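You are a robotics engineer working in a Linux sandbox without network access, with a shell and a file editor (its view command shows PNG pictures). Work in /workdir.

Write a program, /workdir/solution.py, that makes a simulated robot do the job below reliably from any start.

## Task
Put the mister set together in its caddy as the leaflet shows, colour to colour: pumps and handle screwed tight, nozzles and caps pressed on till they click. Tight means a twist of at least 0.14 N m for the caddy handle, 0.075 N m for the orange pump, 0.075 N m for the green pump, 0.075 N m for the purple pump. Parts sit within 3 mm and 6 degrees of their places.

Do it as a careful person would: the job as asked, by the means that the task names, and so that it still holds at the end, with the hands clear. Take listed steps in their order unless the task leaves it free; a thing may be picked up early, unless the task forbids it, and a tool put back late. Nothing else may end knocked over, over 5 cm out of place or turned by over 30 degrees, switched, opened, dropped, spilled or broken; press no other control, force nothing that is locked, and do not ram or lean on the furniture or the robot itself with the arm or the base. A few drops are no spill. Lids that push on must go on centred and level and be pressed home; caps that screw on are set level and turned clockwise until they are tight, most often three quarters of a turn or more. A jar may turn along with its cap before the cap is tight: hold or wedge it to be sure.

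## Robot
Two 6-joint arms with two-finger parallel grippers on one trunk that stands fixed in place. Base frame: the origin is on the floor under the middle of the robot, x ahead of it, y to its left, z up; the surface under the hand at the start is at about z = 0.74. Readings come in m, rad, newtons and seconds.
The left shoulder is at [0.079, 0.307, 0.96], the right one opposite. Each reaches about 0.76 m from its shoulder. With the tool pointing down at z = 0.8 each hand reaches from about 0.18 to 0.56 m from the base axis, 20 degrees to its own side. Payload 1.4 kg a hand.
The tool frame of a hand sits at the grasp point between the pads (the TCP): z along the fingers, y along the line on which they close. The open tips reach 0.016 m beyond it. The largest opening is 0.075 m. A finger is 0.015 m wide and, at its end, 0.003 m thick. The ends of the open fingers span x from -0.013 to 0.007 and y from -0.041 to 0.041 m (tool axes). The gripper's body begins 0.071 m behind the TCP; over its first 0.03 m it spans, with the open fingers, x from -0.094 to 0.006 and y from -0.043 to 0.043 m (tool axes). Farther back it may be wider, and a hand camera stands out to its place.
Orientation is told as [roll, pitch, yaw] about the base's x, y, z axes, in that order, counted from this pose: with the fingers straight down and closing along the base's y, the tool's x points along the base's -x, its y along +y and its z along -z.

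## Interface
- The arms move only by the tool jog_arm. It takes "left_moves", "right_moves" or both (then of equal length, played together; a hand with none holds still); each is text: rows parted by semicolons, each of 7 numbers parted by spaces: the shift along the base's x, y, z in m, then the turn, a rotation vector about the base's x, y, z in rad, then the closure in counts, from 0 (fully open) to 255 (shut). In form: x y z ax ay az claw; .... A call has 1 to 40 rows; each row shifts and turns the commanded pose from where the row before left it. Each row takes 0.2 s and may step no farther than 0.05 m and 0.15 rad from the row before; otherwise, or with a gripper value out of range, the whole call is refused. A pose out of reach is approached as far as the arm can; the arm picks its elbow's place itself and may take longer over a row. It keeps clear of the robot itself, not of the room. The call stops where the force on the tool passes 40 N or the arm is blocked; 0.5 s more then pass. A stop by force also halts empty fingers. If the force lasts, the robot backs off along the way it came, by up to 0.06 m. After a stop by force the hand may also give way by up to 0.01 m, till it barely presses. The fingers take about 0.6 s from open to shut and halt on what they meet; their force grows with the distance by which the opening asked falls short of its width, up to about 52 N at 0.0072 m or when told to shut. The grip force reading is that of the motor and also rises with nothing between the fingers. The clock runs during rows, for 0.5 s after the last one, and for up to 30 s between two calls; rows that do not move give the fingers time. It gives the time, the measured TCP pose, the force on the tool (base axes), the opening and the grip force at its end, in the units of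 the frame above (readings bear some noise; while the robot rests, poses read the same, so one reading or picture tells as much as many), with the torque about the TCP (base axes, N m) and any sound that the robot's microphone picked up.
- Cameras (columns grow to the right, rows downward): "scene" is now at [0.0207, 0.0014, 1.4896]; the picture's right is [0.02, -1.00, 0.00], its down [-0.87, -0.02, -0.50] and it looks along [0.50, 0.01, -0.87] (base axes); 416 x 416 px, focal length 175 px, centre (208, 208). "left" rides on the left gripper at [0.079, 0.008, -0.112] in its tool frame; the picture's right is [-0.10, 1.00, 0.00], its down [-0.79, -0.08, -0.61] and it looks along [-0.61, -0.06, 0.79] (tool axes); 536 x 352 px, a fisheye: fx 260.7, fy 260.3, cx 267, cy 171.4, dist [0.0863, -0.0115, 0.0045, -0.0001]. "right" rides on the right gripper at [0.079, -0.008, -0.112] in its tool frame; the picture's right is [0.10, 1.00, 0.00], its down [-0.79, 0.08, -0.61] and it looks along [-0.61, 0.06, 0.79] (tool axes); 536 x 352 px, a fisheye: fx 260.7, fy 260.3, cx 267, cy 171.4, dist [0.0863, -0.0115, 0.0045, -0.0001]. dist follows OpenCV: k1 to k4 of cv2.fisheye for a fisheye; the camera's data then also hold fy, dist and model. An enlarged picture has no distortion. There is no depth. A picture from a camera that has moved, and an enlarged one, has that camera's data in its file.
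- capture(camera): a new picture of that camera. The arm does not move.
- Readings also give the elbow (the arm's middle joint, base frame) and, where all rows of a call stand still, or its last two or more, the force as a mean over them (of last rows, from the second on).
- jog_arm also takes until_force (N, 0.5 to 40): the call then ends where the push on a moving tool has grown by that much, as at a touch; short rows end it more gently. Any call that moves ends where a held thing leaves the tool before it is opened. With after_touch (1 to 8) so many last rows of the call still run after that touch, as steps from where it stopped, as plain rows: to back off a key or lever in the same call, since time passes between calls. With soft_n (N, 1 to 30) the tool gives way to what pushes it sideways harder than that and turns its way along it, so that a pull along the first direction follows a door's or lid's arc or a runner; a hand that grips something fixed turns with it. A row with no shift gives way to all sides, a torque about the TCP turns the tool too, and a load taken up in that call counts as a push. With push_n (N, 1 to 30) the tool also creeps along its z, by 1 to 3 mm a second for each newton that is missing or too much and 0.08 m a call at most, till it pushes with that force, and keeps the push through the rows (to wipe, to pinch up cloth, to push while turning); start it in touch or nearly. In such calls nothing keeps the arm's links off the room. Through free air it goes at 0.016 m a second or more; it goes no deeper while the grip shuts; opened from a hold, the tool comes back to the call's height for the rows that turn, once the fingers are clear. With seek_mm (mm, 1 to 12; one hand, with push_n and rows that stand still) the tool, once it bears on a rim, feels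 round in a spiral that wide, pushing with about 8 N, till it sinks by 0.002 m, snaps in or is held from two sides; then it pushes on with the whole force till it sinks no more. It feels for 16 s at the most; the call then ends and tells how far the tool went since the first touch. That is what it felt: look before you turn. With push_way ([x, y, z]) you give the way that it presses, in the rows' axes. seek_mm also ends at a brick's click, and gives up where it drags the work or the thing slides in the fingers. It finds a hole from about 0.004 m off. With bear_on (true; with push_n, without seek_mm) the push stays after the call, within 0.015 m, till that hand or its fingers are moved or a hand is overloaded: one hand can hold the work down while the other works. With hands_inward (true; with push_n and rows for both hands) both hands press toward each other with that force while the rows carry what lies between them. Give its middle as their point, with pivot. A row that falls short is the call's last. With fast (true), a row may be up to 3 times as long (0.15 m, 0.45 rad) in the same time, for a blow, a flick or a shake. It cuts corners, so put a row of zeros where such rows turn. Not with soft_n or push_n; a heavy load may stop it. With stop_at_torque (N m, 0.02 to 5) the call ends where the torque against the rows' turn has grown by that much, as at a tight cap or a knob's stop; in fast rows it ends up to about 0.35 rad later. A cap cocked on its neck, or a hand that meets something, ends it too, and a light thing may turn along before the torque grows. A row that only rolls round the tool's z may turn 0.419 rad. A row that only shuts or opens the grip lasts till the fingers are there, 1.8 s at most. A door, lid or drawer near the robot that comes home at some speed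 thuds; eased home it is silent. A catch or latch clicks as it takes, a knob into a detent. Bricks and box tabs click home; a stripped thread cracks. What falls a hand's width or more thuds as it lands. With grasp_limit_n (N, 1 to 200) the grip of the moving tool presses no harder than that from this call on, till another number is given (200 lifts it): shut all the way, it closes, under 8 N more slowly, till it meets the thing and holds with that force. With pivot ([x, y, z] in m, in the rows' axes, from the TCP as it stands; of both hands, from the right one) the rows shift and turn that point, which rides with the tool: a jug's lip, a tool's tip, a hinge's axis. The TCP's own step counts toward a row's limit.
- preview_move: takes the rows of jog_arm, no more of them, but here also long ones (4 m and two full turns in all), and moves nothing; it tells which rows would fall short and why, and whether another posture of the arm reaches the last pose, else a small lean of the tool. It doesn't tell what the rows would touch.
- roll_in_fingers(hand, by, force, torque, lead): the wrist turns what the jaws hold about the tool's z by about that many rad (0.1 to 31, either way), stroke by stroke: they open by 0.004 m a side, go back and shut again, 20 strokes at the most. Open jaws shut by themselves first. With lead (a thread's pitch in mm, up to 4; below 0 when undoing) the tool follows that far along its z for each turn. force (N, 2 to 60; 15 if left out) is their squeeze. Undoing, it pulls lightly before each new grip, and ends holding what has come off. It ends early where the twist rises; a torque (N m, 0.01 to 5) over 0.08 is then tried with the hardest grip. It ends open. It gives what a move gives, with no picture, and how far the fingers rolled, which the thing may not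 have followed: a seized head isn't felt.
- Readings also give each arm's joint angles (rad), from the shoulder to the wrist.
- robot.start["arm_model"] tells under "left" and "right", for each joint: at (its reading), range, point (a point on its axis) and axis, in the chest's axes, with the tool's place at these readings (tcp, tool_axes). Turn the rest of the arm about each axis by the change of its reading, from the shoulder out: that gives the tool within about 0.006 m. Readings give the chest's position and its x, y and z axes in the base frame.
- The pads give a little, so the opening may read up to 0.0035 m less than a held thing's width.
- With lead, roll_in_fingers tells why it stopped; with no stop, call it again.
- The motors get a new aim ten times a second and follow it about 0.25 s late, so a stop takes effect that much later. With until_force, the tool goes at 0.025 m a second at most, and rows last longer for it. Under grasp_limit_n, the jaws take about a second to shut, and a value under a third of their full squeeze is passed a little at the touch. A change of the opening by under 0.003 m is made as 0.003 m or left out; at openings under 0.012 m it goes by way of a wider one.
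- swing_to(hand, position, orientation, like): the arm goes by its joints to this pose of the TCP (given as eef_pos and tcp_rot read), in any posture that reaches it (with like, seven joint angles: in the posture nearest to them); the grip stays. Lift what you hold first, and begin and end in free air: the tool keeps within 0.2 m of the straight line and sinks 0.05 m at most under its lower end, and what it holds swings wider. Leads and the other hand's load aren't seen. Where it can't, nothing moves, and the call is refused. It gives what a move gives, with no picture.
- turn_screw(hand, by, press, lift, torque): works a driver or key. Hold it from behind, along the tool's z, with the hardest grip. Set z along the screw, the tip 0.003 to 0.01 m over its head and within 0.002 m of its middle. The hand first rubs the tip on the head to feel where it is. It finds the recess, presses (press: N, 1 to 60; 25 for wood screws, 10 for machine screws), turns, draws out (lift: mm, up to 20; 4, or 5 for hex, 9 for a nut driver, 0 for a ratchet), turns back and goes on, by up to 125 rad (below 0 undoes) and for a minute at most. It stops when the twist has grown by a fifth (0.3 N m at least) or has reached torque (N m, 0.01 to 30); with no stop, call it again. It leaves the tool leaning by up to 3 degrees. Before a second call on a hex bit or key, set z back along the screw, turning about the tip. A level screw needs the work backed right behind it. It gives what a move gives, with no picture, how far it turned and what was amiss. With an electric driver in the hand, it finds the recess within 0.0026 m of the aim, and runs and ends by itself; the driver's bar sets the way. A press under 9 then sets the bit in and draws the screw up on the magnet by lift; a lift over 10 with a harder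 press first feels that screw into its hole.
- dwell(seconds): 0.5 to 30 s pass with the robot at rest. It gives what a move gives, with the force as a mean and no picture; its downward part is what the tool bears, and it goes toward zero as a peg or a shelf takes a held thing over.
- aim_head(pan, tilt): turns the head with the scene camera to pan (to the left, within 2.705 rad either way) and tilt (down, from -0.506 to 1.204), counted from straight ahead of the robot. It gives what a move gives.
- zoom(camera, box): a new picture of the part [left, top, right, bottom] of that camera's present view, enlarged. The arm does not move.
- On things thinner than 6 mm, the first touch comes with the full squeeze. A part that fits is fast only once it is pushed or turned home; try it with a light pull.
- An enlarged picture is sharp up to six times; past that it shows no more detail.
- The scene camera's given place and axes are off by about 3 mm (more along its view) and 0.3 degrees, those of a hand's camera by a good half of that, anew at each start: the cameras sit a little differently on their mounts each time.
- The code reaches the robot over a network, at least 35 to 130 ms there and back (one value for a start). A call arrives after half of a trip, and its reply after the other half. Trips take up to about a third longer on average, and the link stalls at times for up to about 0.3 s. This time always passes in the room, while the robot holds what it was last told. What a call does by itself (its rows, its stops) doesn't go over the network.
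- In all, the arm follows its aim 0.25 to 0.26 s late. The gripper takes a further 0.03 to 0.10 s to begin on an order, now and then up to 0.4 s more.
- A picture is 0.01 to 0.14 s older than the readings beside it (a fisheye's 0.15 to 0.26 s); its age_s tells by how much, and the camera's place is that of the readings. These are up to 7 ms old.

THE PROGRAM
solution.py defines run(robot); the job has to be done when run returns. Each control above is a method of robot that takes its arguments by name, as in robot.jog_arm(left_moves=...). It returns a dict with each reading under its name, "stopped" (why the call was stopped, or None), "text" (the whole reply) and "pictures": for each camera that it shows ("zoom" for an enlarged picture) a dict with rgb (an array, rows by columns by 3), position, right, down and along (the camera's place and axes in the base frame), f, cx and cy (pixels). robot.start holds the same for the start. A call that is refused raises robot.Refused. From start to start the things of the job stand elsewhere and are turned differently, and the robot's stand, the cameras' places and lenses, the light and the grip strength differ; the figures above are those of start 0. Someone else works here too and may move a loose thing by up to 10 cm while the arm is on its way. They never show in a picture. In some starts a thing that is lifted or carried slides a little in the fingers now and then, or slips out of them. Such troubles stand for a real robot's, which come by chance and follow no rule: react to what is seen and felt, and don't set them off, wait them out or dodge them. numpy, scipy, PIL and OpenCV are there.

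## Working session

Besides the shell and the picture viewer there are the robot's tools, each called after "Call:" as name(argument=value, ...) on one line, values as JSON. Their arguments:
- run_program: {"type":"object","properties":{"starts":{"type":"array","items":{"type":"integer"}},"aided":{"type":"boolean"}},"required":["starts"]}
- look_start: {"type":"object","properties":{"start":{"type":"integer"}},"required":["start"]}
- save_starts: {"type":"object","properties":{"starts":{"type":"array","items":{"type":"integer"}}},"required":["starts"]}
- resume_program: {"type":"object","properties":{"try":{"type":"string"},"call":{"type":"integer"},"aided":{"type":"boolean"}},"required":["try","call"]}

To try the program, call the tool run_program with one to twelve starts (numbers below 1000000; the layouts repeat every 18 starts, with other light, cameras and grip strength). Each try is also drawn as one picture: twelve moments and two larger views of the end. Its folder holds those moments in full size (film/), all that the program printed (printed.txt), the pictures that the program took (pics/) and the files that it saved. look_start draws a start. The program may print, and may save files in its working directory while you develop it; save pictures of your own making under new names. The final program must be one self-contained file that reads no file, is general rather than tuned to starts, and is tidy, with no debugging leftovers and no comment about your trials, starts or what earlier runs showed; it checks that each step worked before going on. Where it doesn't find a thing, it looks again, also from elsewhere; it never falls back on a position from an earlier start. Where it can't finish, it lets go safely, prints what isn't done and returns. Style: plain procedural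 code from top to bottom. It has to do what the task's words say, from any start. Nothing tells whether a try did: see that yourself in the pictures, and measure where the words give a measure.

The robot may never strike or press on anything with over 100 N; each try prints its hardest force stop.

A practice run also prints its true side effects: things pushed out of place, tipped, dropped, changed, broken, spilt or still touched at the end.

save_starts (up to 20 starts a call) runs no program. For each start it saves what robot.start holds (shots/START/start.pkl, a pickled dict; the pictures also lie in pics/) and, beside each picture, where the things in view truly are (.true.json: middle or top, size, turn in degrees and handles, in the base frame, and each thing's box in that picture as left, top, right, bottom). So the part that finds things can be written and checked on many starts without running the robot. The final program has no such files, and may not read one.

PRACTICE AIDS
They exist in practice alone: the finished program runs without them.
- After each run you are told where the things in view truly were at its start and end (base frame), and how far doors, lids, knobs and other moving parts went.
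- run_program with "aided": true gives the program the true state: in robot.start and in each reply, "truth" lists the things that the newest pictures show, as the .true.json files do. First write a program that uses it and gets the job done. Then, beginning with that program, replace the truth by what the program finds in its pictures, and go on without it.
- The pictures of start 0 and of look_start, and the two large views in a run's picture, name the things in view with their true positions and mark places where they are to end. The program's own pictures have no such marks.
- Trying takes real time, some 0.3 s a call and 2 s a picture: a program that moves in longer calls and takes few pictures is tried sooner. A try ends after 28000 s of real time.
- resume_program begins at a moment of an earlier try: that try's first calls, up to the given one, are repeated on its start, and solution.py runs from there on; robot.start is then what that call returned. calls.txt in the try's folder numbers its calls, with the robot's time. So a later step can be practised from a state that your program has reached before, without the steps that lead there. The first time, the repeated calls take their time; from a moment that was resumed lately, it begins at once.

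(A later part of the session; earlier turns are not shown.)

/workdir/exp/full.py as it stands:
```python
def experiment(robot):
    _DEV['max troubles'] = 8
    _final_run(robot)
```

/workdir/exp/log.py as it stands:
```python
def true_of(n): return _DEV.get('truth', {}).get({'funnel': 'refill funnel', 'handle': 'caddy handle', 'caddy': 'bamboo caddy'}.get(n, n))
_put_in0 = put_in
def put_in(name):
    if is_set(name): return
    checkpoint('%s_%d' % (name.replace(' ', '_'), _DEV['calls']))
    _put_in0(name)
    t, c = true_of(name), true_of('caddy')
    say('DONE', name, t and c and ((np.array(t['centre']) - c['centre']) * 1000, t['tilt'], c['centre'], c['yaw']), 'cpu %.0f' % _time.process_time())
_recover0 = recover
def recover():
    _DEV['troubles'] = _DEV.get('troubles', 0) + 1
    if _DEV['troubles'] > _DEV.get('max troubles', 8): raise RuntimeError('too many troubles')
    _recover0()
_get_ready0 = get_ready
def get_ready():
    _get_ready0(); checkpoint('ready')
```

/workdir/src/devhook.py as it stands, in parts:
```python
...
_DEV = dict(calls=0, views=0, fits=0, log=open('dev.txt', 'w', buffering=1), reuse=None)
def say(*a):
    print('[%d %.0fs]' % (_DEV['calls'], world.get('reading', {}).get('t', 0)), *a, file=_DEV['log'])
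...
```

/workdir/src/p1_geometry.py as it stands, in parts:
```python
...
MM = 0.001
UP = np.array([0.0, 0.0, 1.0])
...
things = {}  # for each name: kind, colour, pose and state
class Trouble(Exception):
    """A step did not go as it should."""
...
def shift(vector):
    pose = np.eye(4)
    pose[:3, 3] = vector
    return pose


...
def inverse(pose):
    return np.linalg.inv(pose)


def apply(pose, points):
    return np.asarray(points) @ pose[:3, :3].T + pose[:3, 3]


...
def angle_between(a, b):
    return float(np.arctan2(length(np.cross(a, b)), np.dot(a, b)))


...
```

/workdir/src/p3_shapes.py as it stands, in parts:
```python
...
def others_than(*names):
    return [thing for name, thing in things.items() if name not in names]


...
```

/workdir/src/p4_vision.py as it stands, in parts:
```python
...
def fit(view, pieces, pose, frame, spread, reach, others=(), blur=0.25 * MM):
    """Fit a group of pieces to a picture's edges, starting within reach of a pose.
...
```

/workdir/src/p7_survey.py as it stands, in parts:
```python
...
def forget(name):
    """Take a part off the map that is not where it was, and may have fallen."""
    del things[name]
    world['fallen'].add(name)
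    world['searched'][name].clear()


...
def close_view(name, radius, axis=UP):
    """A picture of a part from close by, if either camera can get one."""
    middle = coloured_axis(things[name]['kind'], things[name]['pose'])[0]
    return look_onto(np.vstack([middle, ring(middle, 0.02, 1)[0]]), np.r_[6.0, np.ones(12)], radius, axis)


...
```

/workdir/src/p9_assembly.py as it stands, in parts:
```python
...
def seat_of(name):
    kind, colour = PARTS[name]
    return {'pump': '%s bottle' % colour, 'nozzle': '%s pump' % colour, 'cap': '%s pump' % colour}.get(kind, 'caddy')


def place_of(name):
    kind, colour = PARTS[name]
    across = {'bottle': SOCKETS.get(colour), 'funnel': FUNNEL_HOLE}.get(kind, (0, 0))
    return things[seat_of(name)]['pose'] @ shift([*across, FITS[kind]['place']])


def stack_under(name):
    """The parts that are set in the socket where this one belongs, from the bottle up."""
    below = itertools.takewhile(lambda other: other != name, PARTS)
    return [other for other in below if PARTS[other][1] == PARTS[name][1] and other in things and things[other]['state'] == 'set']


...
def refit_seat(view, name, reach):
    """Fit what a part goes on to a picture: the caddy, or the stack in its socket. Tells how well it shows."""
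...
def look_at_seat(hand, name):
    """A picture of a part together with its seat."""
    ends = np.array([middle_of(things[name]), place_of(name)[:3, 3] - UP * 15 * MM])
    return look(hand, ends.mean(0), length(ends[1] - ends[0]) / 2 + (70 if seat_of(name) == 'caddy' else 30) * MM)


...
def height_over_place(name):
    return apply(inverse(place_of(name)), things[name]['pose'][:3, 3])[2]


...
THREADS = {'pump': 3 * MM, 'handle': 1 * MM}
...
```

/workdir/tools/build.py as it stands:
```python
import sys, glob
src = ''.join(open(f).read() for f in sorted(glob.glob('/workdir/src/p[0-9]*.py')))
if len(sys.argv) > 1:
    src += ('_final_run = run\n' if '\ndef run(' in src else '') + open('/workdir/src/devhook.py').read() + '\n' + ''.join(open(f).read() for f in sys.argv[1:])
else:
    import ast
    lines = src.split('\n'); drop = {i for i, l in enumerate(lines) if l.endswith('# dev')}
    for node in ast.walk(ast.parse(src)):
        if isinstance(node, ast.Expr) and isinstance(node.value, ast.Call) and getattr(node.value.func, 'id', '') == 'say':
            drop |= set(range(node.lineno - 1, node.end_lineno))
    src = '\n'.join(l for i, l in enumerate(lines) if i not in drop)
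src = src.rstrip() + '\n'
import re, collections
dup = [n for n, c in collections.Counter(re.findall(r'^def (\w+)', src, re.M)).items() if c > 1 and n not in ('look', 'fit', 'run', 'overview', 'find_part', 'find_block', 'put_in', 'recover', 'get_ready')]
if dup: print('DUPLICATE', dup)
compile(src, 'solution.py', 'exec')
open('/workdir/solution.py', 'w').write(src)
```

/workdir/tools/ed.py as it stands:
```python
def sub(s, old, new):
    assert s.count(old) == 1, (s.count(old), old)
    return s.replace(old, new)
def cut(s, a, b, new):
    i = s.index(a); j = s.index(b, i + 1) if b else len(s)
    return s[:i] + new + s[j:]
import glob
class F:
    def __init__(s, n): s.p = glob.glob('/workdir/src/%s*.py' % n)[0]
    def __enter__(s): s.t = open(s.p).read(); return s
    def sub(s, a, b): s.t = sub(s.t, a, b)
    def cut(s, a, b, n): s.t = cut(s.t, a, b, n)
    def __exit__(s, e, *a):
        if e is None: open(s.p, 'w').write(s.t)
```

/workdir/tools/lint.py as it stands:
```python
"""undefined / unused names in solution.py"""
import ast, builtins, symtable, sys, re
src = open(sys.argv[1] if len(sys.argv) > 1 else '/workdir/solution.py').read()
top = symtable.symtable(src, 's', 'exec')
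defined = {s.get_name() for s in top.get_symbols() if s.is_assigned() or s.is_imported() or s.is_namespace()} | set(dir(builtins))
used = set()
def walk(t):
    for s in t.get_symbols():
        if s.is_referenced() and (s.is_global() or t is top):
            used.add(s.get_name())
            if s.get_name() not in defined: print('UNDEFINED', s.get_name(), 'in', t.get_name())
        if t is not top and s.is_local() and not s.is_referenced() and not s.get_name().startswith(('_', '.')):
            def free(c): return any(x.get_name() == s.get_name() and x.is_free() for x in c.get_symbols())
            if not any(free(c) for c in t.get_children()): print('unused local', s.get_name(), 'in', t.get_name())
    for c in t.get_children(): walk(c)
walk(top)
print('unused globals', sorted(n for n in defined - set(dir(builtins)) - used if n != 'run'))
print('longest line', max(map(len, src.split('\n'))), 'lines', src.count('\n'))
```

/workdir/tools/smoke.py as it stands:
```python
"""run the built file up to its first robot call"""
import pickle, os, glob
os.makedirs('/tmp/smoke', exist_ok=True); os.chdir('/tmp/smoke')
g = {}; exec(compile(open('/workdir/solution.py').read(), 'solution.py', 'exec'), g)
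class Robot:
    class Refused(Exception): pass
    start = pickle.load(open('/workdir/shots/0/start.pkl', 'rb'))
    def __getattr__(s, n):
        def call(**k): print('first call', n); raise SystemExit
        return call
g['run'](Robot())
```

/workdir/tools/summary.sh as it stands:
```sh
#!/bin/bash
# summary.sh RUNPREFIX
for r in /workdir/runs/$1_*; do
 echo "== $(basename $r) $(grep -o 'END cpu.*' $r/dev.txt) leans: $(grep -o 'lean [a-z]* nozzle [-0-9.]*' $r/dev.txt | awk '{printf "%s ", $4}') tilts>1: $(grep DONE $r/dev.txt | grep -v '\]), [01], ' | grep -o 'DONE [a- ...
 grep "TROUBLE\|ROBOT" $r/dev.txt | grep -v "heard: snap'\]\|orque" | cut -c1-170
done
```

```bash
cd /workdir && cat > tmp/edit4.py <<'E'
import sys; sys.path.insert(0,'tools')
from ed import F
with F('p9') as f:
    f.cut('def inspect(hand, name, heights):','def seen_on_seat(','''def shows_on_seat(view, name, heights):
    """Fit a part that has been left on its seat at one of some heights to a picture. Tells whether it shows there."""
    if not view:
        return False
    refit_seat(view, name, 5 * MM)
    starts = [place_of(name) @ shift(UP * height) for height in heights]
    others = others_than(name, *stack_under(name)[1:])
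    pose, share, _ = max((fit(view, [(things[name]['kind'], np.eye(4))], start, start, [0.5 * MM, 0.5 * MM, 2 * MM, 0.02, 0.02, 0],
                              3 * MM, others) for start in starts), key=lambda result: result[1])
    say('  inspect', name, 'off', apply(inverse(place_of(name)), pose[:3, 3]) * 1000, 'tilt %.1f' % np.degrees(angle_between(pose[:3, 2], UP)), 'share %.2f' % share)
    if share > 0.5:
        things[name]['pose'] = pose
    return share > 0.5


def side_view(name):
    """A picture of a part on its seat, as nearly as may be along the line on which the fingers closed on it."""
    return close_view(name, 0.11 if seat_of(name) == 'caddy' else 0.045, 10 * things[name]['pinch'])


def inspect(hand, name, heights, may_leave=False):
    """Look at a part on its seat, from elsewhere too if need be and the hand may leave. Gives its height over its place."""
    things[name]['pose'] = place_of(name) @ shift(UP * heights[0])
    if not (shows_on_seat(look_at_seat(hand, name), name, heights) or may_leave and shows_on_seat(side_view(name), name, heights)):
        forget(name)
        raise Trouble('the %s is not on its seat' % name)
    return height_over_place(name)


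''')
    f.sub("heights['rest'] * (kind in THREADS), heights['mouth']])","heights['rest'] * (kind in THREADS), heights['mouth']], may_leave=True)")
    f.sub("    view = close_view(name, 45 * MM, 10 * things[name]['pinch'])\n","    view = side_view(name)\n")
E
python3 tmp/edit4.py; cat >> exp/log.py <<'E'
_take_reading0 = take_reading
def take_reading(reading):
    for top, base in [('%s pump' % c, '%s bottle' % c) for c in ('orange', 'green', 'purple')] + [('handle', 'caddy')]:
        now = {t['name'] for t in reading.get('truth', [])}
        a, b = true_of(top), true_of(base)
        if a and b and a['name'] in now and b['name'] in now and top in things and things[top]['state'] == 'started':
            rel, old = a['yaw'] - b['yaw'], _DEV.get('rel ' + top)
            if old is not None and (rel - old) % 360:
                _DEV.setdefault('rels', []).append(int((rel - old + 180) % 360 - 180))
            _DEV['rel ' + top] = rel
    return _take_reading0(reading)
_screw0 = screw
def screw(name):
    _DEV['rels'] = []
    _screw0(name)
    say('  REL', name, _DEV['rels'])
E
python3 tools/build.py exp/log.py exp/full.py && python3 tools/lint.py | grep -v "unused local"; OMP_NUM_THREADS=1 python3 tools/smoke.py | tail -3; grep -n "def cut" -A8 tools/ed.py; grep -c "def seen_on_seat" src/p9*.py; rm -rf src_bak_058; cp -r src src_bak_058
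```

```text
DUPLICATE ['take_reading', 'screw']
unused globals ['restore']
longest line 235 lines 2630
first call jog_arm
4:def cut(s, a, b, new):
5-    i = s.index(a); j = s.index(b, i + 1) if b else len(s)
6-    return s[:i] + new + s[j:]
7-import glob
8-class F:
9-    def __init__(s, n): s.p = glob.glob('/workdir/src/%s*.py' % n)[0]
10-    def __enter__(s): s.t = open(s.p).read(); return s
11-    def sub(s, a, b): s.t = sub(s.t, a, b)
12:    def cut(s, a, b, n): s.t = cut(s.t, a, b, n)
13-    def __exit__(s, e, *a):
14-        if e is None: open(s.p, 'w').write(s.t)
1
```

Call:
run_program(starts=[202,203,204,205,206,207,208,209,210,211,212,213], aided=true)

```text
start 202: the program ran to its end; ended at 1860 s after 1053 calls; force stops 0; side effects: none; picture: runs/058_start202/film.png
truly, at the start (base frame, m): bamboo caddy middle [0.526, -0.06, 0.76], turned -67.0 degrees; orange bottle middle [0.601, 0.308, 0.782], turned 155.0 degrees; green bottle middle [0.419, 0.15, 0.782], turned 103.0 degrees; purple bottle middle [0.604, 0.089, 0.782], turned 152.0 degrees; refill funnel middle [0.57, -0.323, 0.813], turned -165.0 degrees; caddy handle middle [0.459, 0.253, 0.812], turned -148.0 degrees; orange pump middle [0.43, -0.285, 0.753], turned 147.0 degrees; orange nozzle middle [0.369, -0.436, 0.747], turned 69.0 degrees; orange cap middle [0.346, 0.129, 0.754], turned -169.0 degrees; green pump middle [0.352, -0.174, 0.753], turned 15.0 degrees; green nozzle middle [0.518, -0.445, 0.747], turned -46.0 degrees; green cap middle [0.528, 0.276, 0.754], turned 6.0 degrees; purple pump middle [0.363, -0.342, 0.753], turned 161.0 degrees; purple nozzle middle [0.405, -0.3, 0.747], turned -111.0 degrees; purple cap middle [0.485, 0.161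, 0.754], turned -92.0 degrees; soap box middle [0.465, 0.435, 0.748], turned -84.0 degrees
truly, at the end (base frame, m): bamboo caddy middle [0.525, -0.059, 0.76], turned -65.0 degrees; orange bottle middle [0.474, -0.039, 0.791], turned 121.0 degrees; green bottle middle [0.543, -0.007, 0.791], turned 107.0 degrees; purple bottle middle [0.577, -0.078, 0.791], turned -169.0 degrees; refill funnel middle [0.506, -0.11, 0.77], turned -142.0 degrees; caddy handle middle [0.525, -0.059, 0.841], turned 161.0 degrees; orange pump middle [0.474, -0.039, 0.81], turned 168.0 degrees; orange nozzle middle [0.474, -0.039, 0.852], turned 131.0 degrees; orange cap middle [0.474, -0.039, 0.852], turned 168.0 degrees; green pump middle [0.543, -0.007, 0.81], turned 133.0 degrees; green nozzle middle [0.543, -0.007, 0.852], turned -5.0 degrees; green cap middle [0.543, -0.007, 0.852], turned 48.0 degrees; purple pump middle [0.577, -0.078, 0.81], turned -142.0 degrees; purple nozzle middle [0.577, -0.078, 0.852], turned -86.0 degrees; purple cap middle [0.577, -0.078, 0.852], turned -103.0 degrees; pink mailer right front ear middle [0.369, 0.635, 0.741], turned to -0.0 degrees (shut 90.0, open 0.0)
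truly, parts that move: pink mailer right front ear turns from 90 (shut) to 0 (open) degrees: -0 at the start, -0 to -0 on the way, -0 at the end
Trouble: no clear way for the left arm
The mister set is together.

start 203: the program ran to its end; ended at 1862 s after 1027 calls; force stops 0; side effects: none; picture: runs/058_start203/film.png
truly, at the start (base frame, m): bamboo caddy middle [0.507, -0.102, 0.76], turned 144.0 degrees; orange bottle middle [0.423, 0.172, 0.782], turned -7.0 degrees; green bottle middle [0.463, 0.058, 0.782], turned -101.0 degrees; purple bottle middle [0.525, 0.073, 0.782], turned 77.0 degrees; refill funnel middle [0.571, -0.382, 0.813], turned 164.0 degrees; caddy handle middle [0.511, 0.208, 0.812], turned 151.0 degrees; orange pump middle [0.698, -0.148, 0.753], turned -151.0 degrees; orange nozzle middle [0.422, -0.26, 0.747], turned 125.0 degrees; orange cap middle [0.723, 0.221, 0.754], turned -88.0 degrees; green pump middle [0.371, -0.27, 0.753], turned -162.0 degrees; green nozzle middle [0.719, -0.462, 0.747], turned 96.0 degrees; green cap middle [0.689, 0.092, 0.754], turned 176.0 degrees; purple pump middle [0.365, -0.323, 0.753], turned 138.0 degrees; purple nozzle middle [0.716, -0.245, 0.747], turned -81.0 degrees; purple cap middle [0.617, 0.196, 0.754], turned -140.0 degrees; soap box middle [0.515, 0.385, 0.748], turned -84.0 degrees
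truly, at the end (base frame, m): bamboo caddy middle [0.507, -0.1, 0.76], turned 145.0 degrees; orange bottle middle [0.561, -0.09, 0.791], turned -34.0 degrees; green bottle middle [0.517, -0.154, 0.791], turned -130.0 degrees; purple bottle middle [0.453, -0.108, 0.791], turned 72.0 degrees; refill funnel middle [0.498, -0.046, 0.77], turned -158.0 degrees; caddy handle middle [0.507, -0.1, 0.841], turned 122.0 degrees; orange pump middle [0.561, -0.09, 0.81], turned -126.0 degrees; orange nozzle middle [0.561, -0.09, 0.852], turned 138.0 degrees; orange cap middle [0.561, -0.09, 0.852], turned -110.0 degrees; green pump middle [0.517, -0.154, 0.81], turned -159.0 degrees; green nozzle middle [0.517, -0.154, 0.853], turned 96.0 degrees; green cap middle [0.517, -0.154, 0.852], turned 141.0 degrees; purple pump middle [0.453, -0.108, 0.81], turned -141.0 degrees; purple nozzle middle [0.453, -0.108, 0.852], turned -41.0 degrees; purple cap middle [0.453, -0.108, 0.852], turned -127.0 degrees; pink mailer right front ear middle [0.419, 0.585, 0.741], turned to -0.0 degrees (shut 90.0, open 0.0)
truly, parts that move: pink mailer right front ear turns from 90 (shut) to 0 (open) degrees: -0 at the start, -0 to -0 on the way, -0 at the end
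The mister set is together.

start 204: the program ran to its end; ended at 1767 s after 1025 calls; force stops 0; side effects: none; picture: runs/058_start204/film.png
truly, at the start (base frame, m): bamboo caddy middle [0.497, -0.069, 0.76], turned -87.0 degrees; orange bottle middle [0.638, 0.021, 0.782], turned -166.0 degrees; green bottle middle [0.535, 0.078, 0.782], turned 160.0 degrees; purple bottle middle [0.65, 0.264, 0.782], turned -139.0 degrees; refill funnel middle [0.603, -0.309, 0.813], turned 176.0 degrees; caddy handle middle [0.561, 0.307, 0.812], turned 169.0 degrees; orange pump middle [0.452, -0.255, 0.753], turned 67.0 degrees; orange nozzle middle [0.38, -0.33, 0.747], turned 32.0 degrees; orange cap middle [0.358, 0.2, 0.754], turned 65.0 degrees; green pump middle [0.484, -0.407, 0.753], turned 20.0 degrees; green nozzle middle [0.37, -0.075, 0.747], turned -168.0 degrees; green cap middle [0.377, 0.131, 0.754], turned -118.0 degrees; purple pump middle [0.401, -0.203, 0.753], turned -47.0 degrees; purple nozzle middle [0.465, -0.437, 0.747], turned -18.0 degrees; purple cap middle [0.377, 0.072, 0.754], turned -50.0 degrees; soap box middle [0.465, 0.435, 0.748], turned -84.0 degrees
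truly, at the end (base frame, m): bamboo caddy middle [0.497, -0.067, 0.76], turned -84.0 degrees; orange bottle middle [0.453, -0.032, 0.791], turned -179.0 degrees; green bottle middle [0.531, -0.025, 0.791], turned -89.0 degrees; purple bottle middle [0.539, -0.102, 0.791], turned 155.0 degrees; refill funnel middle [0.461, -0.109, 0.77], turned -156.0 degrees; caddy handle middle [0.497, -0.067, 0.841], turned 120.0 degrees; orange pump middle [0.453, -0.032, 0.81], turned -145.0 degrees; orange nozzle middle [0.453, -0.032, 0.852], turned 78.0 degrees; orange cap middle [0.453, -0.032, 0.852], turned 46.0 degrees; green pump middle [0.531, -0.025, 0.81], turned -53.0 degrees; green nozzle middle [0.531, -0.025, 0.853], turned -176.0 degrees; green cap middle [0.531, -0.025, 0.852], turned -131.0 degrees; purple pump middle [0.539, -0.102, 0.81], turned -149.0 degrees; purple cap middle [0.539, -0.102, 0.852], turned -75.0 degrees; pink mailer right front ear middle [0.368, 0.635, 0.741], turned to -0.0 degrees (shut 90.0, open 0.0)
truly, parts that move: pink mailer right front ear turns from 90 (shut) to 0 (open) degrees: -0 at the start, -0 to -0 on the way, -0 at the end
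The mister set is together.

start 205: the program ran to its end; ended at 1874 s after 1065 calls; force stops 0; side effects: none; picture: runs/058_start205/film.png
truly, at the start (base frame, m): bamboo caddy middle [0.538, 0.056, 0.76], turned 10.0 degrees; orange bottle middle [0.369, 0.199, 0.782], turned 41.0 degrees; green bottle middle [0.357, 0.322, 0.782], turned -158.0 degrees; purple bottle middle [0.565, 0.208, 0.782], turned -130.0 degrees; refill funnel middle [0.551, -0.204, 0.813], turned 180.0 degrees; caddy handle middle [0.575, 0.426, 0.812], turned 175.0 degrees; orange pump middle [0.644, -0.141, 0.753], turned -58.0 degrees; orange cap middle [0.475, 0.487, 0.754], turned -143.0 degrees; green pump middle [0.44, -0.242, 0.752], turned -39.0 degrees; green nozzle middle [0.461, -0.159, 0.747], turned -68.0 degrees; green cap middle [0.383, 0.043, 0.754], turned -8.0 degrees; purple pump middle [0.383, -0.224, 0.753], turned 89.0 degrees; purple nozzle middle [0.38, -0.096, 0.747], turned 100.0 degrees; purple cap middle [0.553, 0.369, 0.754], turned -132.0 degrees; soap box middle [0.465, 0.585, 0.748], turned -84.0 degrees; pump holder middle [0.551, -0.178, 0.775], turned -90.0 degrees
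truly, at the end (base frame, m): bamboo caddy middle [0.539, 0.057, 0.76], turned 10.0 degrees; orange bottle middle [0.506, 0.012, 0.791], turned 36.0 degrees; green bottle middle [0.493, 0.089, 0.791], turned -177.0 degrees; purple bottle middle [0.569, 0.103, 0.791], turned -136.0 degrees; refill funnel middle [0.584, 0.025, 0.77], turned -159.0 degrees; caddy handle middle [0.539, 0.057, 0.841], turned 149.0 degrees; orange pump middle [0.506, 0.012, 0.81], turned -117.0 degrees; orange cap middle [0.506, 0.012, 0.852], turned 155.0 degrees; green pump middle [0.493, 0.089, 0.81], turned 176.0 degrees; green nozzle middle [0.493, 0.089, 0.853], turned -52.0 degrees; green cap middle [0.493, 0.089, 0.852], turned 2.0 degrees; purple pump middle [0.569, 0.103, 0.81], turned -136.0 degrees; purple nozzle middle [0.569, 0.103, 0.852], turned 129.0 degrees; purple cap middle [0.569, 0.103, 0.852], turned 166.0 degrees
The mister set is together.

start 206: the program ran to its end; ended at 1772 s after 1022 calls; force stops 0; side effects: none; picture: runs/058_start206/film.png
truly, at the start (base frame, m): bamboo caddy middle [0.525, 0.025, 0.76], turned -90.0 degrees; orange bottle middle [0.492, 0.398, 0.782], turned -18.0 degrees; green bottle middle [0.497, 0.251, 0.782], turned 122.0 degrees; purple bottle middle [0.385, 0.134, 0.782], turned 77.0 degrees; refill funnel middle [0.645, -0.251, 0.813], turned -172.0 degrees; caddy handle middle [0.431, 0.342, 0.812], turned -158.0 degrees; orange pump middle [0.442, -0.11, 0.753], turned -124.0 degrees; orange nozzle middle [0.402, -0.004, 0.747], turned -23.0 degrees; orange cap middle [0.368, 0.25, 0.754], turned -169.0 degrees; green pump middle [0.648, -0.014, 0.753], turned -147.0 degrees; green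 nozzle middle [0.406, -0.124, 0.747], turned 127.0 degrees; green cap middle [0.456, 0.174, 0.754], turned 70.0 degrees; purple pump middle [0.577, -0.133, 0.753], turned 77.0 degrees; purple nozzle middle [0.366, 0.021, 0.747], turned -107.0 degrees; purple cap middle [0.377, 0.321, 0.754], turned -8.0 degrees; pump holder middle [0.641, -0.225, 0.775], turned -82.0 degrees
truly, at the end (base frame, m): bamboo caddy middle [0.526, 0.027, 0.76], turned -88.0 degrees; orange bottle middle [0.485, 0.065, 0.791], turned -1.0 degrees; green bottle middle [0.563, 0.068, 0.791], turned 110.0 degrees; purple bottle middle [0.566, -0.01, 0.791], turned -166.0 degrees; refill funnel middle [0.489, -0.013, 0.77], turned -142.0 degrees; caddy handle middle [0.526, 0.027, 0.841], turned -175.0 degrees; orange pump middle [0.485, 0.065, 0.81], turned -108.0 degrees; orange nozzle middle [0.485, 0.065, 0.852], turned -14.0 degrees; orange cap middle [0.485, 0.065, 0.852], turned 175.0 degrees; green pump middle [0.563, 0.068, 0.81], turned 169.0 degrees; green nozzle middle [0.563, 0.068, 0.852], turned 165.0 degrees; green cap middle [0.563, 0.068, 0.852], turned 72.0 degrees; purple pump middle [0.566, -0.01, 0.81], turned -40.0 degrees; purple nozzle middle [0.566, -0.01, 0.852], turned -93.0 degrees; purple cap middle [0.566, -0.01, 0.852], turned -66.0 degrees; pink mailer right front ear middle [0.369, 0.735, 0.741], turned to -0.0 degrees (shut 90.0, open 0.0)
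truly, parts that move: pink mailer right front ear turns from 90 (shut) to 0 (open) degrees: -0 at the start, -0 to -0 on the way, -0 at the end
The mister set is together.

start 207: the program ran to its end; ended at 1894 s after 1036 calls; force stops 0; side effects: none; picture: runs/058_start207/film.png
truly, at the start (base frame, m): bamboo caddy middle [0.478, 0.082, 0.76], turned -100.0 degrees; orange bottle middle [0.442, 0.268, 0.782], turned 140.0 degrees; green bottle middle [0.307, 0.146, 0.782], turned -69.0 degrees; purple bottle middle [0.291, 0.266, 0.782], turned 150.0 degrees; refill funnel middle [0.459, -0.25, 0.813], turned 173.0 degrees; caddy handle middle [0.256, 0.407, 0.812], turned -143.0 degrees; orange pump middle [0.265, -0.321, 0.753], turned -112.0 degrees; orange nozzle middle [0.267, -0.151, 0.747], turned -79.0 degrees; orange cap middle [0.646, 0.238, 0.754], turned -176.0 degrees; green pump middle [0.421, -0.342, 0.753], turned 107.0 degrees; green nozzle middle [0.356, -0.226, 0.747], turned 130.0 degrees; green cap middle [0.358, -0.1, 0.754], turned -3.0 degrees; purple pump middle [0.338, -0.236, 0.753], turned -81.0 degrees; purple nozzle middle [0.3, -0.072, 0.747], turned -33.0 degrees; purple cap middle [0.334, 0.384, 0.754], turned 39.0 degrees; pump holder middle [0.463, -0.224, 0.775], turned -97.0 degrees
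truly, at the end (base frame, m): bamboo caddy middle [0.479, 0.084, 0.76], turned -98.0 degrees; orange bottle middle [0.446, 0.129, 0.791], turned 130.0 degrees; green bottle middle [0.523, 0.118, 0.791], turned -44.0 degrees; purple bottle middle [0.512, 0.041, 0.791], turned 77.0 degrees; refill funnel middle [0.436, 0.052, 0.77], turned -147.0 degrees; caddy handle middle [0.479, 0.084, 0.841], turned -168.0 degrees; orange pump middle [0.446, 0.129, 0.81], turned -115.0 degrees; orange nozzle middle [0.446, 0.129, 0.852], turned -22.0 degrees; orange cap middle [0.446, 0.129, 0.852], turned 166.0 degrees; green pump middle [0.523, 0.118, 0.81], turned -125.0 degrees; green nozzle middle [0.523, 0.118, 0.852], turned 169.0 degrees; green cap middle [0.523, 0.118, 0.852], turned 25.0 degrees; purple pump middle [0.512, 0.041, 0.81], turned -142.0 degrees; purple nozzle middle [0.512, 0.041, 0.852], turned 1.0 degrees; purple cap middle [0.512, 0.041, 0.852], turned -46.0 degrees; pink mailer right front ear middle [0.269, 0.735, 0.741], turned to -0.0 degrees (shut 90.0, open 0.0)
truly, parts that move: pink mailer right front ear turns from 90 (shut) to 0 (open) degrees: -0 at the start, -0 to -0 on the way, -0 at the end
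Trouble: the orange nozzle is not where it was
The mister set is together.

start 208: the program ran to its end; ended at 1893 s after 1063 calls; force stops 0; side effects: none; picture: runs/058_start208/film.png
truly, at the start (base frame, m): bamboo caddy middle [0.365, 0.088, 0.76], turned -10.0 degrees; orange bottle middle [0.363, 0.342, 0.782], turned 91.0 degrees; green bottle middle [0.617, 0.442, 0.782], turned 103.0 degrees; purple bottle middle [0.471, 0.243, 0.782], turned 89.0 degrees; refill funnel middle [0.54, -0.201, 0.813], turned -164.0 degrees; caddy handle middle [0.445, 0.435, 0.812], turned -143.0 degrees; orange pump middle [0.585, 0.154, 0.753], turned -46.0 degrees; orange nozzle middle [0.366, -0.101, 0.747], turned 45.0 degrees; orange cap middle [0.375, 0.229, 0.754], turned -110.0 degrees; green pump middle [0.609, -0.166, 0.753], turned -94.0 degrees; green nozzle middle [0.417, -0.212, 0.747], turned -128.0 degrees; green cap middle [0.584, 0.079, 0.754], turned 42.0 degrees; purple pump middle [0.576, -0.084, 0.752], turned 38.0 degrees; purple nozzle middle [0.289, -0.281, 0.747], turned 38.0 degrees; purple cap middle [0.57, 0.287, 0.754], turned 40.0 degrees; pump holder middle [0.533, -0.176, 0.775], turned -74.0 degrees
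truly, at the end (base frame, m): bamboo caddy middle [0.365, 0.088, 0.76], turned -10.0 degrees; orange bottle middle [0.319, 0.056, 0.791], turned -152.0 degrees; green bottle middle [0.333, 0.134, 0.791], turned 65.0 degrees; purple bottle middle [0.409, 0.12, 0.791], turned 95.0 degrees; refill funnel middle [0.397, 0.043, 0.77], turned -136.0 degrees; caddy handle middle [0.365, 0.088, 0.841], turned 160.0 degrees; orange pump middle [0.319, 0.056, 0.81], turned 60.0 degrees; orange nozzle middle [0.319, 0.056, 0.852], turned 65.0 degrees; orange cap middle [0.319, 0.056, 0.852], turned -143.0 degrees; green pump middle [0.333, 0.134, 0.81], turned -136.0 degrees; green nozzle middle [0.333, 0.134, 0.853], turned -77.0 degrees; green cap middle [0.333, 0.134, 0.852], turned 57.0 degrees; purple pump middle [0.409, 0.12, 0.81], turned -79.0 degrees; purple nozzle middle [0.409, 0.12, 0.853], turned 28.0 degrees; purple cap middle [0.409, 0.12, 0.852], turned 8.0 degrees; soap box middle [0.415, 0.585, 0.748], turned -84.0 degrees
The mister set is together.

start 209: the program ran to its end; ended at 1921 s after 1181 calls; force stops 0; side effects: none; picture: runs/058_start209/film.png
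truly, at the start (base frame, m): bamboo caddy middle [0.463, 0.229, 0.76], turned 88.0 degrees; orange bottle middle [0.339, 0.263, 0.782], turned -127.0 degrees; green bottle middle [0.39, 0.458, 0.782], turned 126.0 degrees; purple bottle middle [0.364, 0.359, 0.782], turned 6.0 degrees; refill funnel middle [0.555, -0.146, 0.813], turned 180.0 degrees; caddy handle middle [0.536, 0.481, 0.812], turned -143.0 degrees; orange pump middle [0.496, -0.247, 0.753], turned 147.0 degrees; orange nozzle middle [0.365, 0.006, 0.747], turned -144.0 degrees; orange cap middle [0.641, 0.3, 0.754], turned -46.0 degrees; green pump middle [0.464, -0.038, 0.753], turned -69.0 degrees; green nozzle middle [0.49, 0.059, 0.747], turned 58.0 degrees; green cap middle [0.624, 0.128, 0.754], turned 58.0 degrees; purple pump middle [0.622, -0.005, 0.753], turned 82.0 degrees; purple nozzle middle [0.373, 0.122, 0.747], turned 118.0 degrees; purple cap middle [0.491, 0.354, 0.754], turned -109.0 degrees; long blue tile middle [0.521, -0.642, 0.744], turned -94.0 degrees
truly, at the end (base frame, m): bamboo caddy middle [0.462, 0.229, 0.76], turned 87.0 degrees; orange bottle middle [0.499, 0.189, 0.791], turned 27.0 degrees; green bottle middle [0.421, 0.192, 0.791], turned -119.0 degrees; purple bottle middle [0.424, 0.27, 0.791], turned -2.0 degrees; refill funnel middle [0.503, 0.266, 0.77], turned -107.0 degrees; caddy handle middle [0.462, 0.229, 0.841], turned -174.0 degrees; orange pump middle [0.499, 0.189, 0.81], turned -57.0 degrees; orange nozzle middle [0.499, 0.189, 0.852], turned -111.0 degrees; orange cap middle [0.499, 0.189, 0.852], turned -60.0 degrees; green pump middle [0.421, 0.192, 0.81], turned 47.0 degrees; green nozzle middle [0.421, 0.192, 0.852], turned 57.0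 degrees; green cap middle [0.421, 0.192, 0.852], turned 44.0 degrees; purple pump middle [0.424, 0.27, 0.81], turned 158.0 degrees; purple nozzle middle [0.424, 0.27, 0.852], turned 145.0 degrees; purple cap middle [0.424, 0.27, 0.852], turned -124.0 degrees
The mister set is together.

start 210: the program ran to its end; ended at 1866 s after 1057 calls; force stops 0; side effects: none; picture: runs/058_start210/film.png
truly, at the start (base frame, m): bamboo caddy middle [0.465, 0.11, 0.76], turned -88.0 degrees; orange bottle middle [0.406, 0.298, 0.782], turned 81.0 degrees; green bottle middle [0.473, 0.259, 0.782], turned 139.0 degrees; purple bottle middle [0.508, 0.351, 0.782], turned -157.0 degrees; refill funnel middle [0.563, -0.258, 0.813], turned -177.0 degrees; caddy handle middle [0.575, 0.304, 0.812], turned -144.0 degrees; orange pump middle [0.447, -0.166, 0.755], turned 12.0 degrees; orange nozzle middle [0.391, -0.112, 0.747], turned -34.0 degrees; orange cap middle [0.342, 0.267, 0.754], turned 69.0 degrees; green pump middle [0.448, -0.343, 0.753], turned -1.0 degrees; green nozzle middle [0.439, -0.144, 0.747], turned -125.0 degrees; green cap middle [0.494, -0.037, 0.754], turned -56.0 degrees; purple pump middle [0.603, -0.182, 0.761], turned -109.0 degrees; purple nozzle middle [0.658, -0.039, 0.747], turned -18.0 degrees; purple cap middle [0.624, 0.126, 0.754], turned 110.0 degrees; pump holder middle [0.562, -0.232, 0.775], turned -87.0 degrees
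truly, at the end (base frame, m): bamboo caddy middle [0.465, 0.11, 0.76], turned -88.0 degrees; orange bottle middle [0.424, 0.148, 0.791], turned 76.0 degrees; green bottle middle [0.503, 0.151, 0.791], turned 135.0 degrees; purple bottle middle [0.506, 0.073, 0.791], turned 131.0 degrees; refill funnel middle [0.429, 0.07, 0.77], turned -136.0 degrees; caddy handle middle [0.465, 0.11, 0.841], turned -166.0 degrees; orange pump middle [0.424, 0.148, 0.81], turned -121.0 degrees; orange nozzle middle [0.424, 0.148, 0.852], turned -8.0 degrees; orange cap middle [0.424, 0.148, 0.852], turned 48.0 degrees; green pump middle [0.503, 0.151, 0.81], turned -142.0 degrees; green nozzle middle [0.503, 0.151, 0.852], turned -92.0 degrees; green cap middle [0.503, 0.151, 0.852], turned -36.0 degrees; purple pump middle [0.506, 0.073, 0.81], turned -71.0 degrees; purple cap middle [0.506, 0.073, 0.852], turned 129.0 degrees; pink mailer right front ear middle [0.369, 0.735, 0.741], turned to -0.0 degrees (shut 90.0, open 0.0)
truly, parts that move: pink mailer right front ear turns from 90 (shut) to 0 (open) degrees: -0 at the start, -0 to -0 on the way, -0 at the end
The mister set is together.

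start 211: the program ran to its end; ended at 1770 s after 1021 calls; force stops 0; side effects: none; picture: runs/058_start211/film.png
truly, at the start (base frame, m): bamboo caddy middle [0.421, 0.117, 0.76], turned -164.0 degrees; orange bottle middle [0.454, 0.347, 0.782], turned -114.0 degrees; green bottle middle [0.531, 0.493, 0.782], turned -153.0 degrees; purple bottle middle [0.433, 0.456, 0.782], turned 15.0 degrees; refill funnel middle [0.543, -0.146, 0.813], turned 166.0 degrees; caddy handle middle [0.354, 0.487, 0.812], turned 162.0 degrees; orange pump middle [0.603, -0.214, 0.753], turned 173.0 degrees; orange nozzle middle [0.414, -0.232, 0.747], turned 110.0 degrees; orange cap middle [0.357, 0.248, 0.754], turned 165.0 degrees; green pump middle [0.383, -0.205, 0.753], turned 143.0 degrees; green nozzle middle [0.53, -0.289, 0.747], turned 9.0 degrees; green cap middle [0.376, 0.337, 0.754], turned 10.0 degrees; purple pump middle [0.441, -0.157, 0.752], turned -154.0 degrees; purple nozzle middle [0.448, -0.075, 0.747], turned 82.0 degrees; purple cap middle [0.534, 0.295, 0.754], turned 44.0 degrees; long blue tile middle [0.471, -0.642, 0.744], turned -94.0 degrees
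truly, at the end (base frame, m): bamboo caddy middle [0.421, 0.117, 0.76], turned -164.0 degrees; orange bottle middle [0.447, 0.166, 0.791], turned -138.0 degrees; green bottle middle [0.469, 0.091, 0.791], turned 160.0 degrees; purple bottle middle [0.393, 0.07, 0.791], turned -28.0 degrees; refill funnel middle [0.373, 0.145, 0.77], turned -158.0 degrees; caddy handle middle [0.421, 0.117, 0.841], turned 103.0 degrees; orange pump middle [0.447, 0.166, 0.81], turned -148.0 degrees; orange nozzle middle [0.447, 0.166, 0.853], turned 152.0 degrees; orange cap middle [0.447, 0.166, 0.852], turned 163.0 degrees; green pump middle [0.469, 0.091, 0.81], turned 2.0 degrees; green nozzle middle [0.469, 0.091, 0.852], turned 55.0 degrees; green cap middle [0.469, 0.091, 0.852], turned -34.0 degrees; purple pump middle [0.393, 0.07, 0.81], turned -62.0 degrees; purple nozzle middle [0.393, 0.07, 0.853], turned 99.0 degrees; purple cap middle [0.393, 0.07, 0.852], turned 6.0 degrees
The mister set is together.

start 212: the program ran to its end; ended at 1767 s after 1004 calls; force stops 0; side effects: none; picture: runs/058_start212/film.png
truly, at the start (base frame, m): bamboo caddy middle [0.47, 0.062, 0.76], turned -8.0 degrees; orange bottle middle [0.507, 0.195, 0.782], turned 8.0 degrees; green bottle middle [0.607, 0.23, 0.782], turned -35.0 degrees; purple bottle middle [0.453, 0.295, 0.782], turned -145.0 degrees; refill funnel middle [0.494, -0.305, 0.813], turned 176.0 degrees; caddy handle middle [0.535, 0.284, 0.812], turned 147.0 degrees; orange pump middle [0.341, -0.349, 0.753], turned 86.0 degrees; orange nozzle middle [0.608, -0.405, 0.747], turned -70.0 degrees; orange cap middle [0.295, 0.184, 0.754], turned -178.0 degrees; green pump middle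 [0.397, -0.218, 0.753], turned -72.0 degrees; green nozzle middle [0.286, -0.04, 0.747], turned 75.0 degrees; green cap middle [0.343, 0.091, 0.754], turned 108.0 degrees; purple pump middle [0.538, -0.173, 0.753], turned -122.0 degrees; purple nozzle middle [0.402, -0.442, 0.747], turned 94.0 degrees; purple cap middle [0.553, 0.342, 0.754], turned -136.0 degrees; soap box middle [0.415, 0.485, 0.748], turned -84.0 degrees
truly, at the end (base frame, m): bamboo caddy middle [0.47, 0.062, 0.76], turned -8.0 degrees; orange bottle middle [0.426, 0.029, 0.791], turned -5.0 degrees; green bottle middle [0.436, 0.107, 0.791], turned -73.0 degrees; purple bottle middle [0.514, 0.095, 0.791], turned -155.0 degrees; refill funnel middle [0.503, 0.019, 0.77], turned -146.0 degrees; caddy handle middle [0.47, 0.062, 0.841], turned 116.0 degrees; orange pump middle [0.426, 0.029, 0.81], turned -130.0 degrees; orange nozzle middle [0.426, 0.029, 0.852], turned -47.0 degrees; orange cap middle [0.426, 0.029, 0.852], turned -168.0 degrees; green pump middle [0.436, 0.107, 0.81], turned -131.0 degrees; green nozzle middle [0.436, 0.107, 0.852], turned 116.0 degrees; green cap middle [0.436, 0.107, 0.852], turned 130.0 degrees; purple pump middle [0.514, 0.095, 0.81], turned 140.0 degrees; purple nozzle middle [0.514, 0.095, 0.852], turned 158.0 degrees; purple cap middle [0.514, 0.095, 0.852], turned -91.0 degrees; pink mailer right front ear middle [0.319, 0.685, 0.741], turned to -0.0 degrees (shut 90.0, open 0.0)
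truly, parts that move: pink mailer right front ear turns from 90 (shut) to 0 (open) degrees: -0 at the start, -0 to -0 on the way, -0 at the end
The mister set is together.

start 213: the program ran to its end; ended at 1992 s after 1117 calls; force stops 0; side effects: none; picture: runs/058_start213/film.png
truly, at the start (base frame, m): bamboo caddy middle [0.543, -0.009, 0.76], turned 15.0 degrees; orange bottle middle [0.341, 0.37, 0.782], turned -180.0 degrees; green bottle middle [0.621, 0.269, 0.782], turned -129.0 degrees; purple bottle middle [0.343, 0.266, 0.782], turned 3.0 degrees; refill funnel middle [0.482, -0.311, 0.813], turned 174.0 degrees; caddy handle middle [0.426, 0.344, 0.812], turned 177.0 degrees; orange pump middle [0.527, -0.36, 0.753], turned -137.0 degrees; orange nozzle middle [0.638, -0.179, 0.747], turned -40.0 degrees; orange cap middle [0.289, -0.071, 0.754], turned -70.0 degrees; green pump middle [0.333, -0.171, 0.753], turned 27.0 degrees; green nozzle middle [0.312, -0.132, 0.747], turned 4.0 degrees; green cap middle [0.339, -0.051, 0.754], turned -155.0 degrees; purple pump middle [0.562, -0.153, 0.753], turned 30.0 degrees; purple nozzle middle [0.329, -0.364, 0.747], turned -33.0 degrees; purple cap middle [0.415, 0.061, 0.754], turned 56.0 degrees; soap box middle [0.415, 0.485, 0.748], turned -84.0 degrees
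truly, at the end (base frame, m): bamboo caddy middle [0.542, -0.007, 0.76], turned 19.0 degrees; orange bottle middle [0.517, -0.057, 0.791], turned 97.0 degrees; green bottle middle [0.492, 0.017, 0.791], turned -149.0 degrees; purple bottle middle [0.567, 0.043, 0.791], turned 154.0 degrees; refill funnel middle [0.59, -0.031, 0.77], turned -149.0 degrees; caddy handle middle [0.542, -0.007, 0.841], turned 125.0 degrees; orange pump middle [0.517, -0.057, 0.81], turned 131.0 degrees; orange nozzle middle [0.517, -0.057, 0.852], turned 15.0 degrees; orange cap middle [0.517, -0.057, 0.852], turned -94.0 degrees; green pump middle [0.492, 0.017, 0.81], turned 146.0 degrees; green nozzle middle [0.492, 0.017, 0.852], turned 35.0 degrees; green cap middle [0.492, 0.017, 0.852], turned -136.0 degrees; purple pump middle [0.567, 0.043, 0.81], turned -163.0 degrees; purple cap middle [0.567, 0.043, 0.852], turned 69.0 degrees; pink mailer right front ear middle [0.319, 0.685, 0.741], turned to -0.0 degrees (shut 90.0, open 0.0); pink mailer right inner wall middle [0.405, 0.606, 0.741], turned to 0.0 degrees (shut 90.0, open 0.0)
truly, parts that move: pink mailer right front ear turns from 90 (shut) to 0 (open) degrees: -0 at the start, -0 to -0 on the way, -0 at the end; pink mailer right inner wall turns from 90 (shut) to 0 (open) degrees: 0 at the start, 0 to 0 on the way, 0 at the end
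The mister set is together.
```

```bash
cd /workdir; tools/summary.sh 058; grep -h "REL" runs/058_start20[23]/dev.txt | cut -c1-220; grep -h "REL handle" runs/058_*/dev.txt | sed 's/.*\(.\{60\}\)$/\1/'
```

```text
== 058_start202 END cpu 82 leans: 0.7 -0.0 0.4  tilts>1: 
[121 198s] TROUBLE no clear way for the left arm ['attempt', 'put_in', 'put_in', 'pick', 'grasp', 'hover_at', 'travel']
== 058_start203 END cpu 80 leans: -0.0 -0.2 0.2  tilts>1: 
== 058_start204 END cpu 77 leans: -0.3 -0.1 -0.9  tilts>1: 
== 058_start205 END cpu 86 leans: 1.0 -1.3 0.8  tilts>1: 
== 058_start206 END cpu 83 leans: -0.1 0.6 0.2  tilts>1: 
== 058_start207 END cpu 81 leans: 1.1 4.8 0.0 0.1  tilts>1: 
[706 1336s] TROUBLE the orange nozzle is not where it was ['attempt', 'put_in', 'put_in', 'pick', 'grasp', 'hover_at', 'refit_resting']
== 058_start208 END cpu 94 leans: -2.5 1.6 -0.1  tilts>1: DONE purple nozzle ]), 2
== 058_start209 END cpu 93 leans: -1.0 -0.2 -0.1  tilts>1: 
== 058_start210 END cpu 89 leans: -0.1 -0.1 -0.2  tilts>1: 
== 058_start211 END cpu 76 leans: 1.9 -0.4 1.3  tilts>1: DONE purple nozzle ]), 2
== 058_start212 END cpu 75 leans: 0.6 0.1 -0.7  tilts>1: 
== 058_start213 END cpu 102 leans: -1.2 -0.1 0.7  tilts>1: 
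[700 1288s]   ROBOT jog_arm ['heard: snap', 'stopped in row 3 (right hand): the arm was blocked (hand on something outside); the commanded pose is now the measured one']
[332 564s]   REL purple pump [-1, -105, -1, 1, -106, -104, -105, -1, 1, -1, -102, -1, -92, 1, -3, -1, -95, -4, -2, 1]
[450 812s]   REL green pump [-106, 1, -107, -105, -1, -105, -106, -106, -85]
[592 1096s]   REL orange pump [-105, -1, -106, -1, -106, -106, -106, -1, 1, -107, -1, -82, 1, -1, 1, -1, 1, -1]
[1052 1854s]   REL handle [-1, -107, -107, -108, -107, -107, -108, -107, -108, -107, -107, -107, -1, -107, -107, -39, -5]
[363 646s]   REL orange pump [-105, 1, -106, -1, 1, -107, -106, -106, -1, -107, 1, -84, -1, 1, -1, 1, -1, 1, -1]
[483 884s]   REL green pump [-104, -104, -106, -107, -107, -105, -1, -87, 1, -1, 1, -1, 1, -1, 1]
[599 1116s]   REL purple pump [-107, -102, -106, -105, -1, -106, -106, -88, 1, -1, 1, -1, 1]
[1026 1855s]   REL handle [-108, -1, -107, -108, -108, -107, -108, -108, -107, -1, -107, -108, -107, -1, -107, -108, -31, -8]
-108, -107, -108, -107, -107, -107, -1, -107, -107, -39, -5]
, -108, -107, -1, -107, -108, -107, -1, -107, -108, -31, -8]
-107, -108, -108, -107, -108, -107, -1, -107, -107, -35, -7]
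, -1, -107, -108, -108, -107, -1, -108, -108, -107, -33, -6]
08, -107, -107, -108, -108, -107, -108, -108, -108, -31, -5]
 -108, -1, -107, -107, -108, -108, -107, -107, -29, -1, -11]
 -1, -106, -107, -1, -106, -107, -107, -107, -106, -38, -10]
, -1, -107, -108, -107, -107, -107, -1, -107, -107, -38, -6]
 -107, -108, -108, -1, -107, -1, -107, -108, -108, -26, -12]
-107, -108, -107, -1, -107, -107, -107, -108, -107, -34, -8]
7, -107, -108, -107, -108, 1, -107, -108, 1, -108, -34, -11]
 -1, -95, -95, -95, -96, -95, -96, -95, 1, -96, -92, -7, -6]
```

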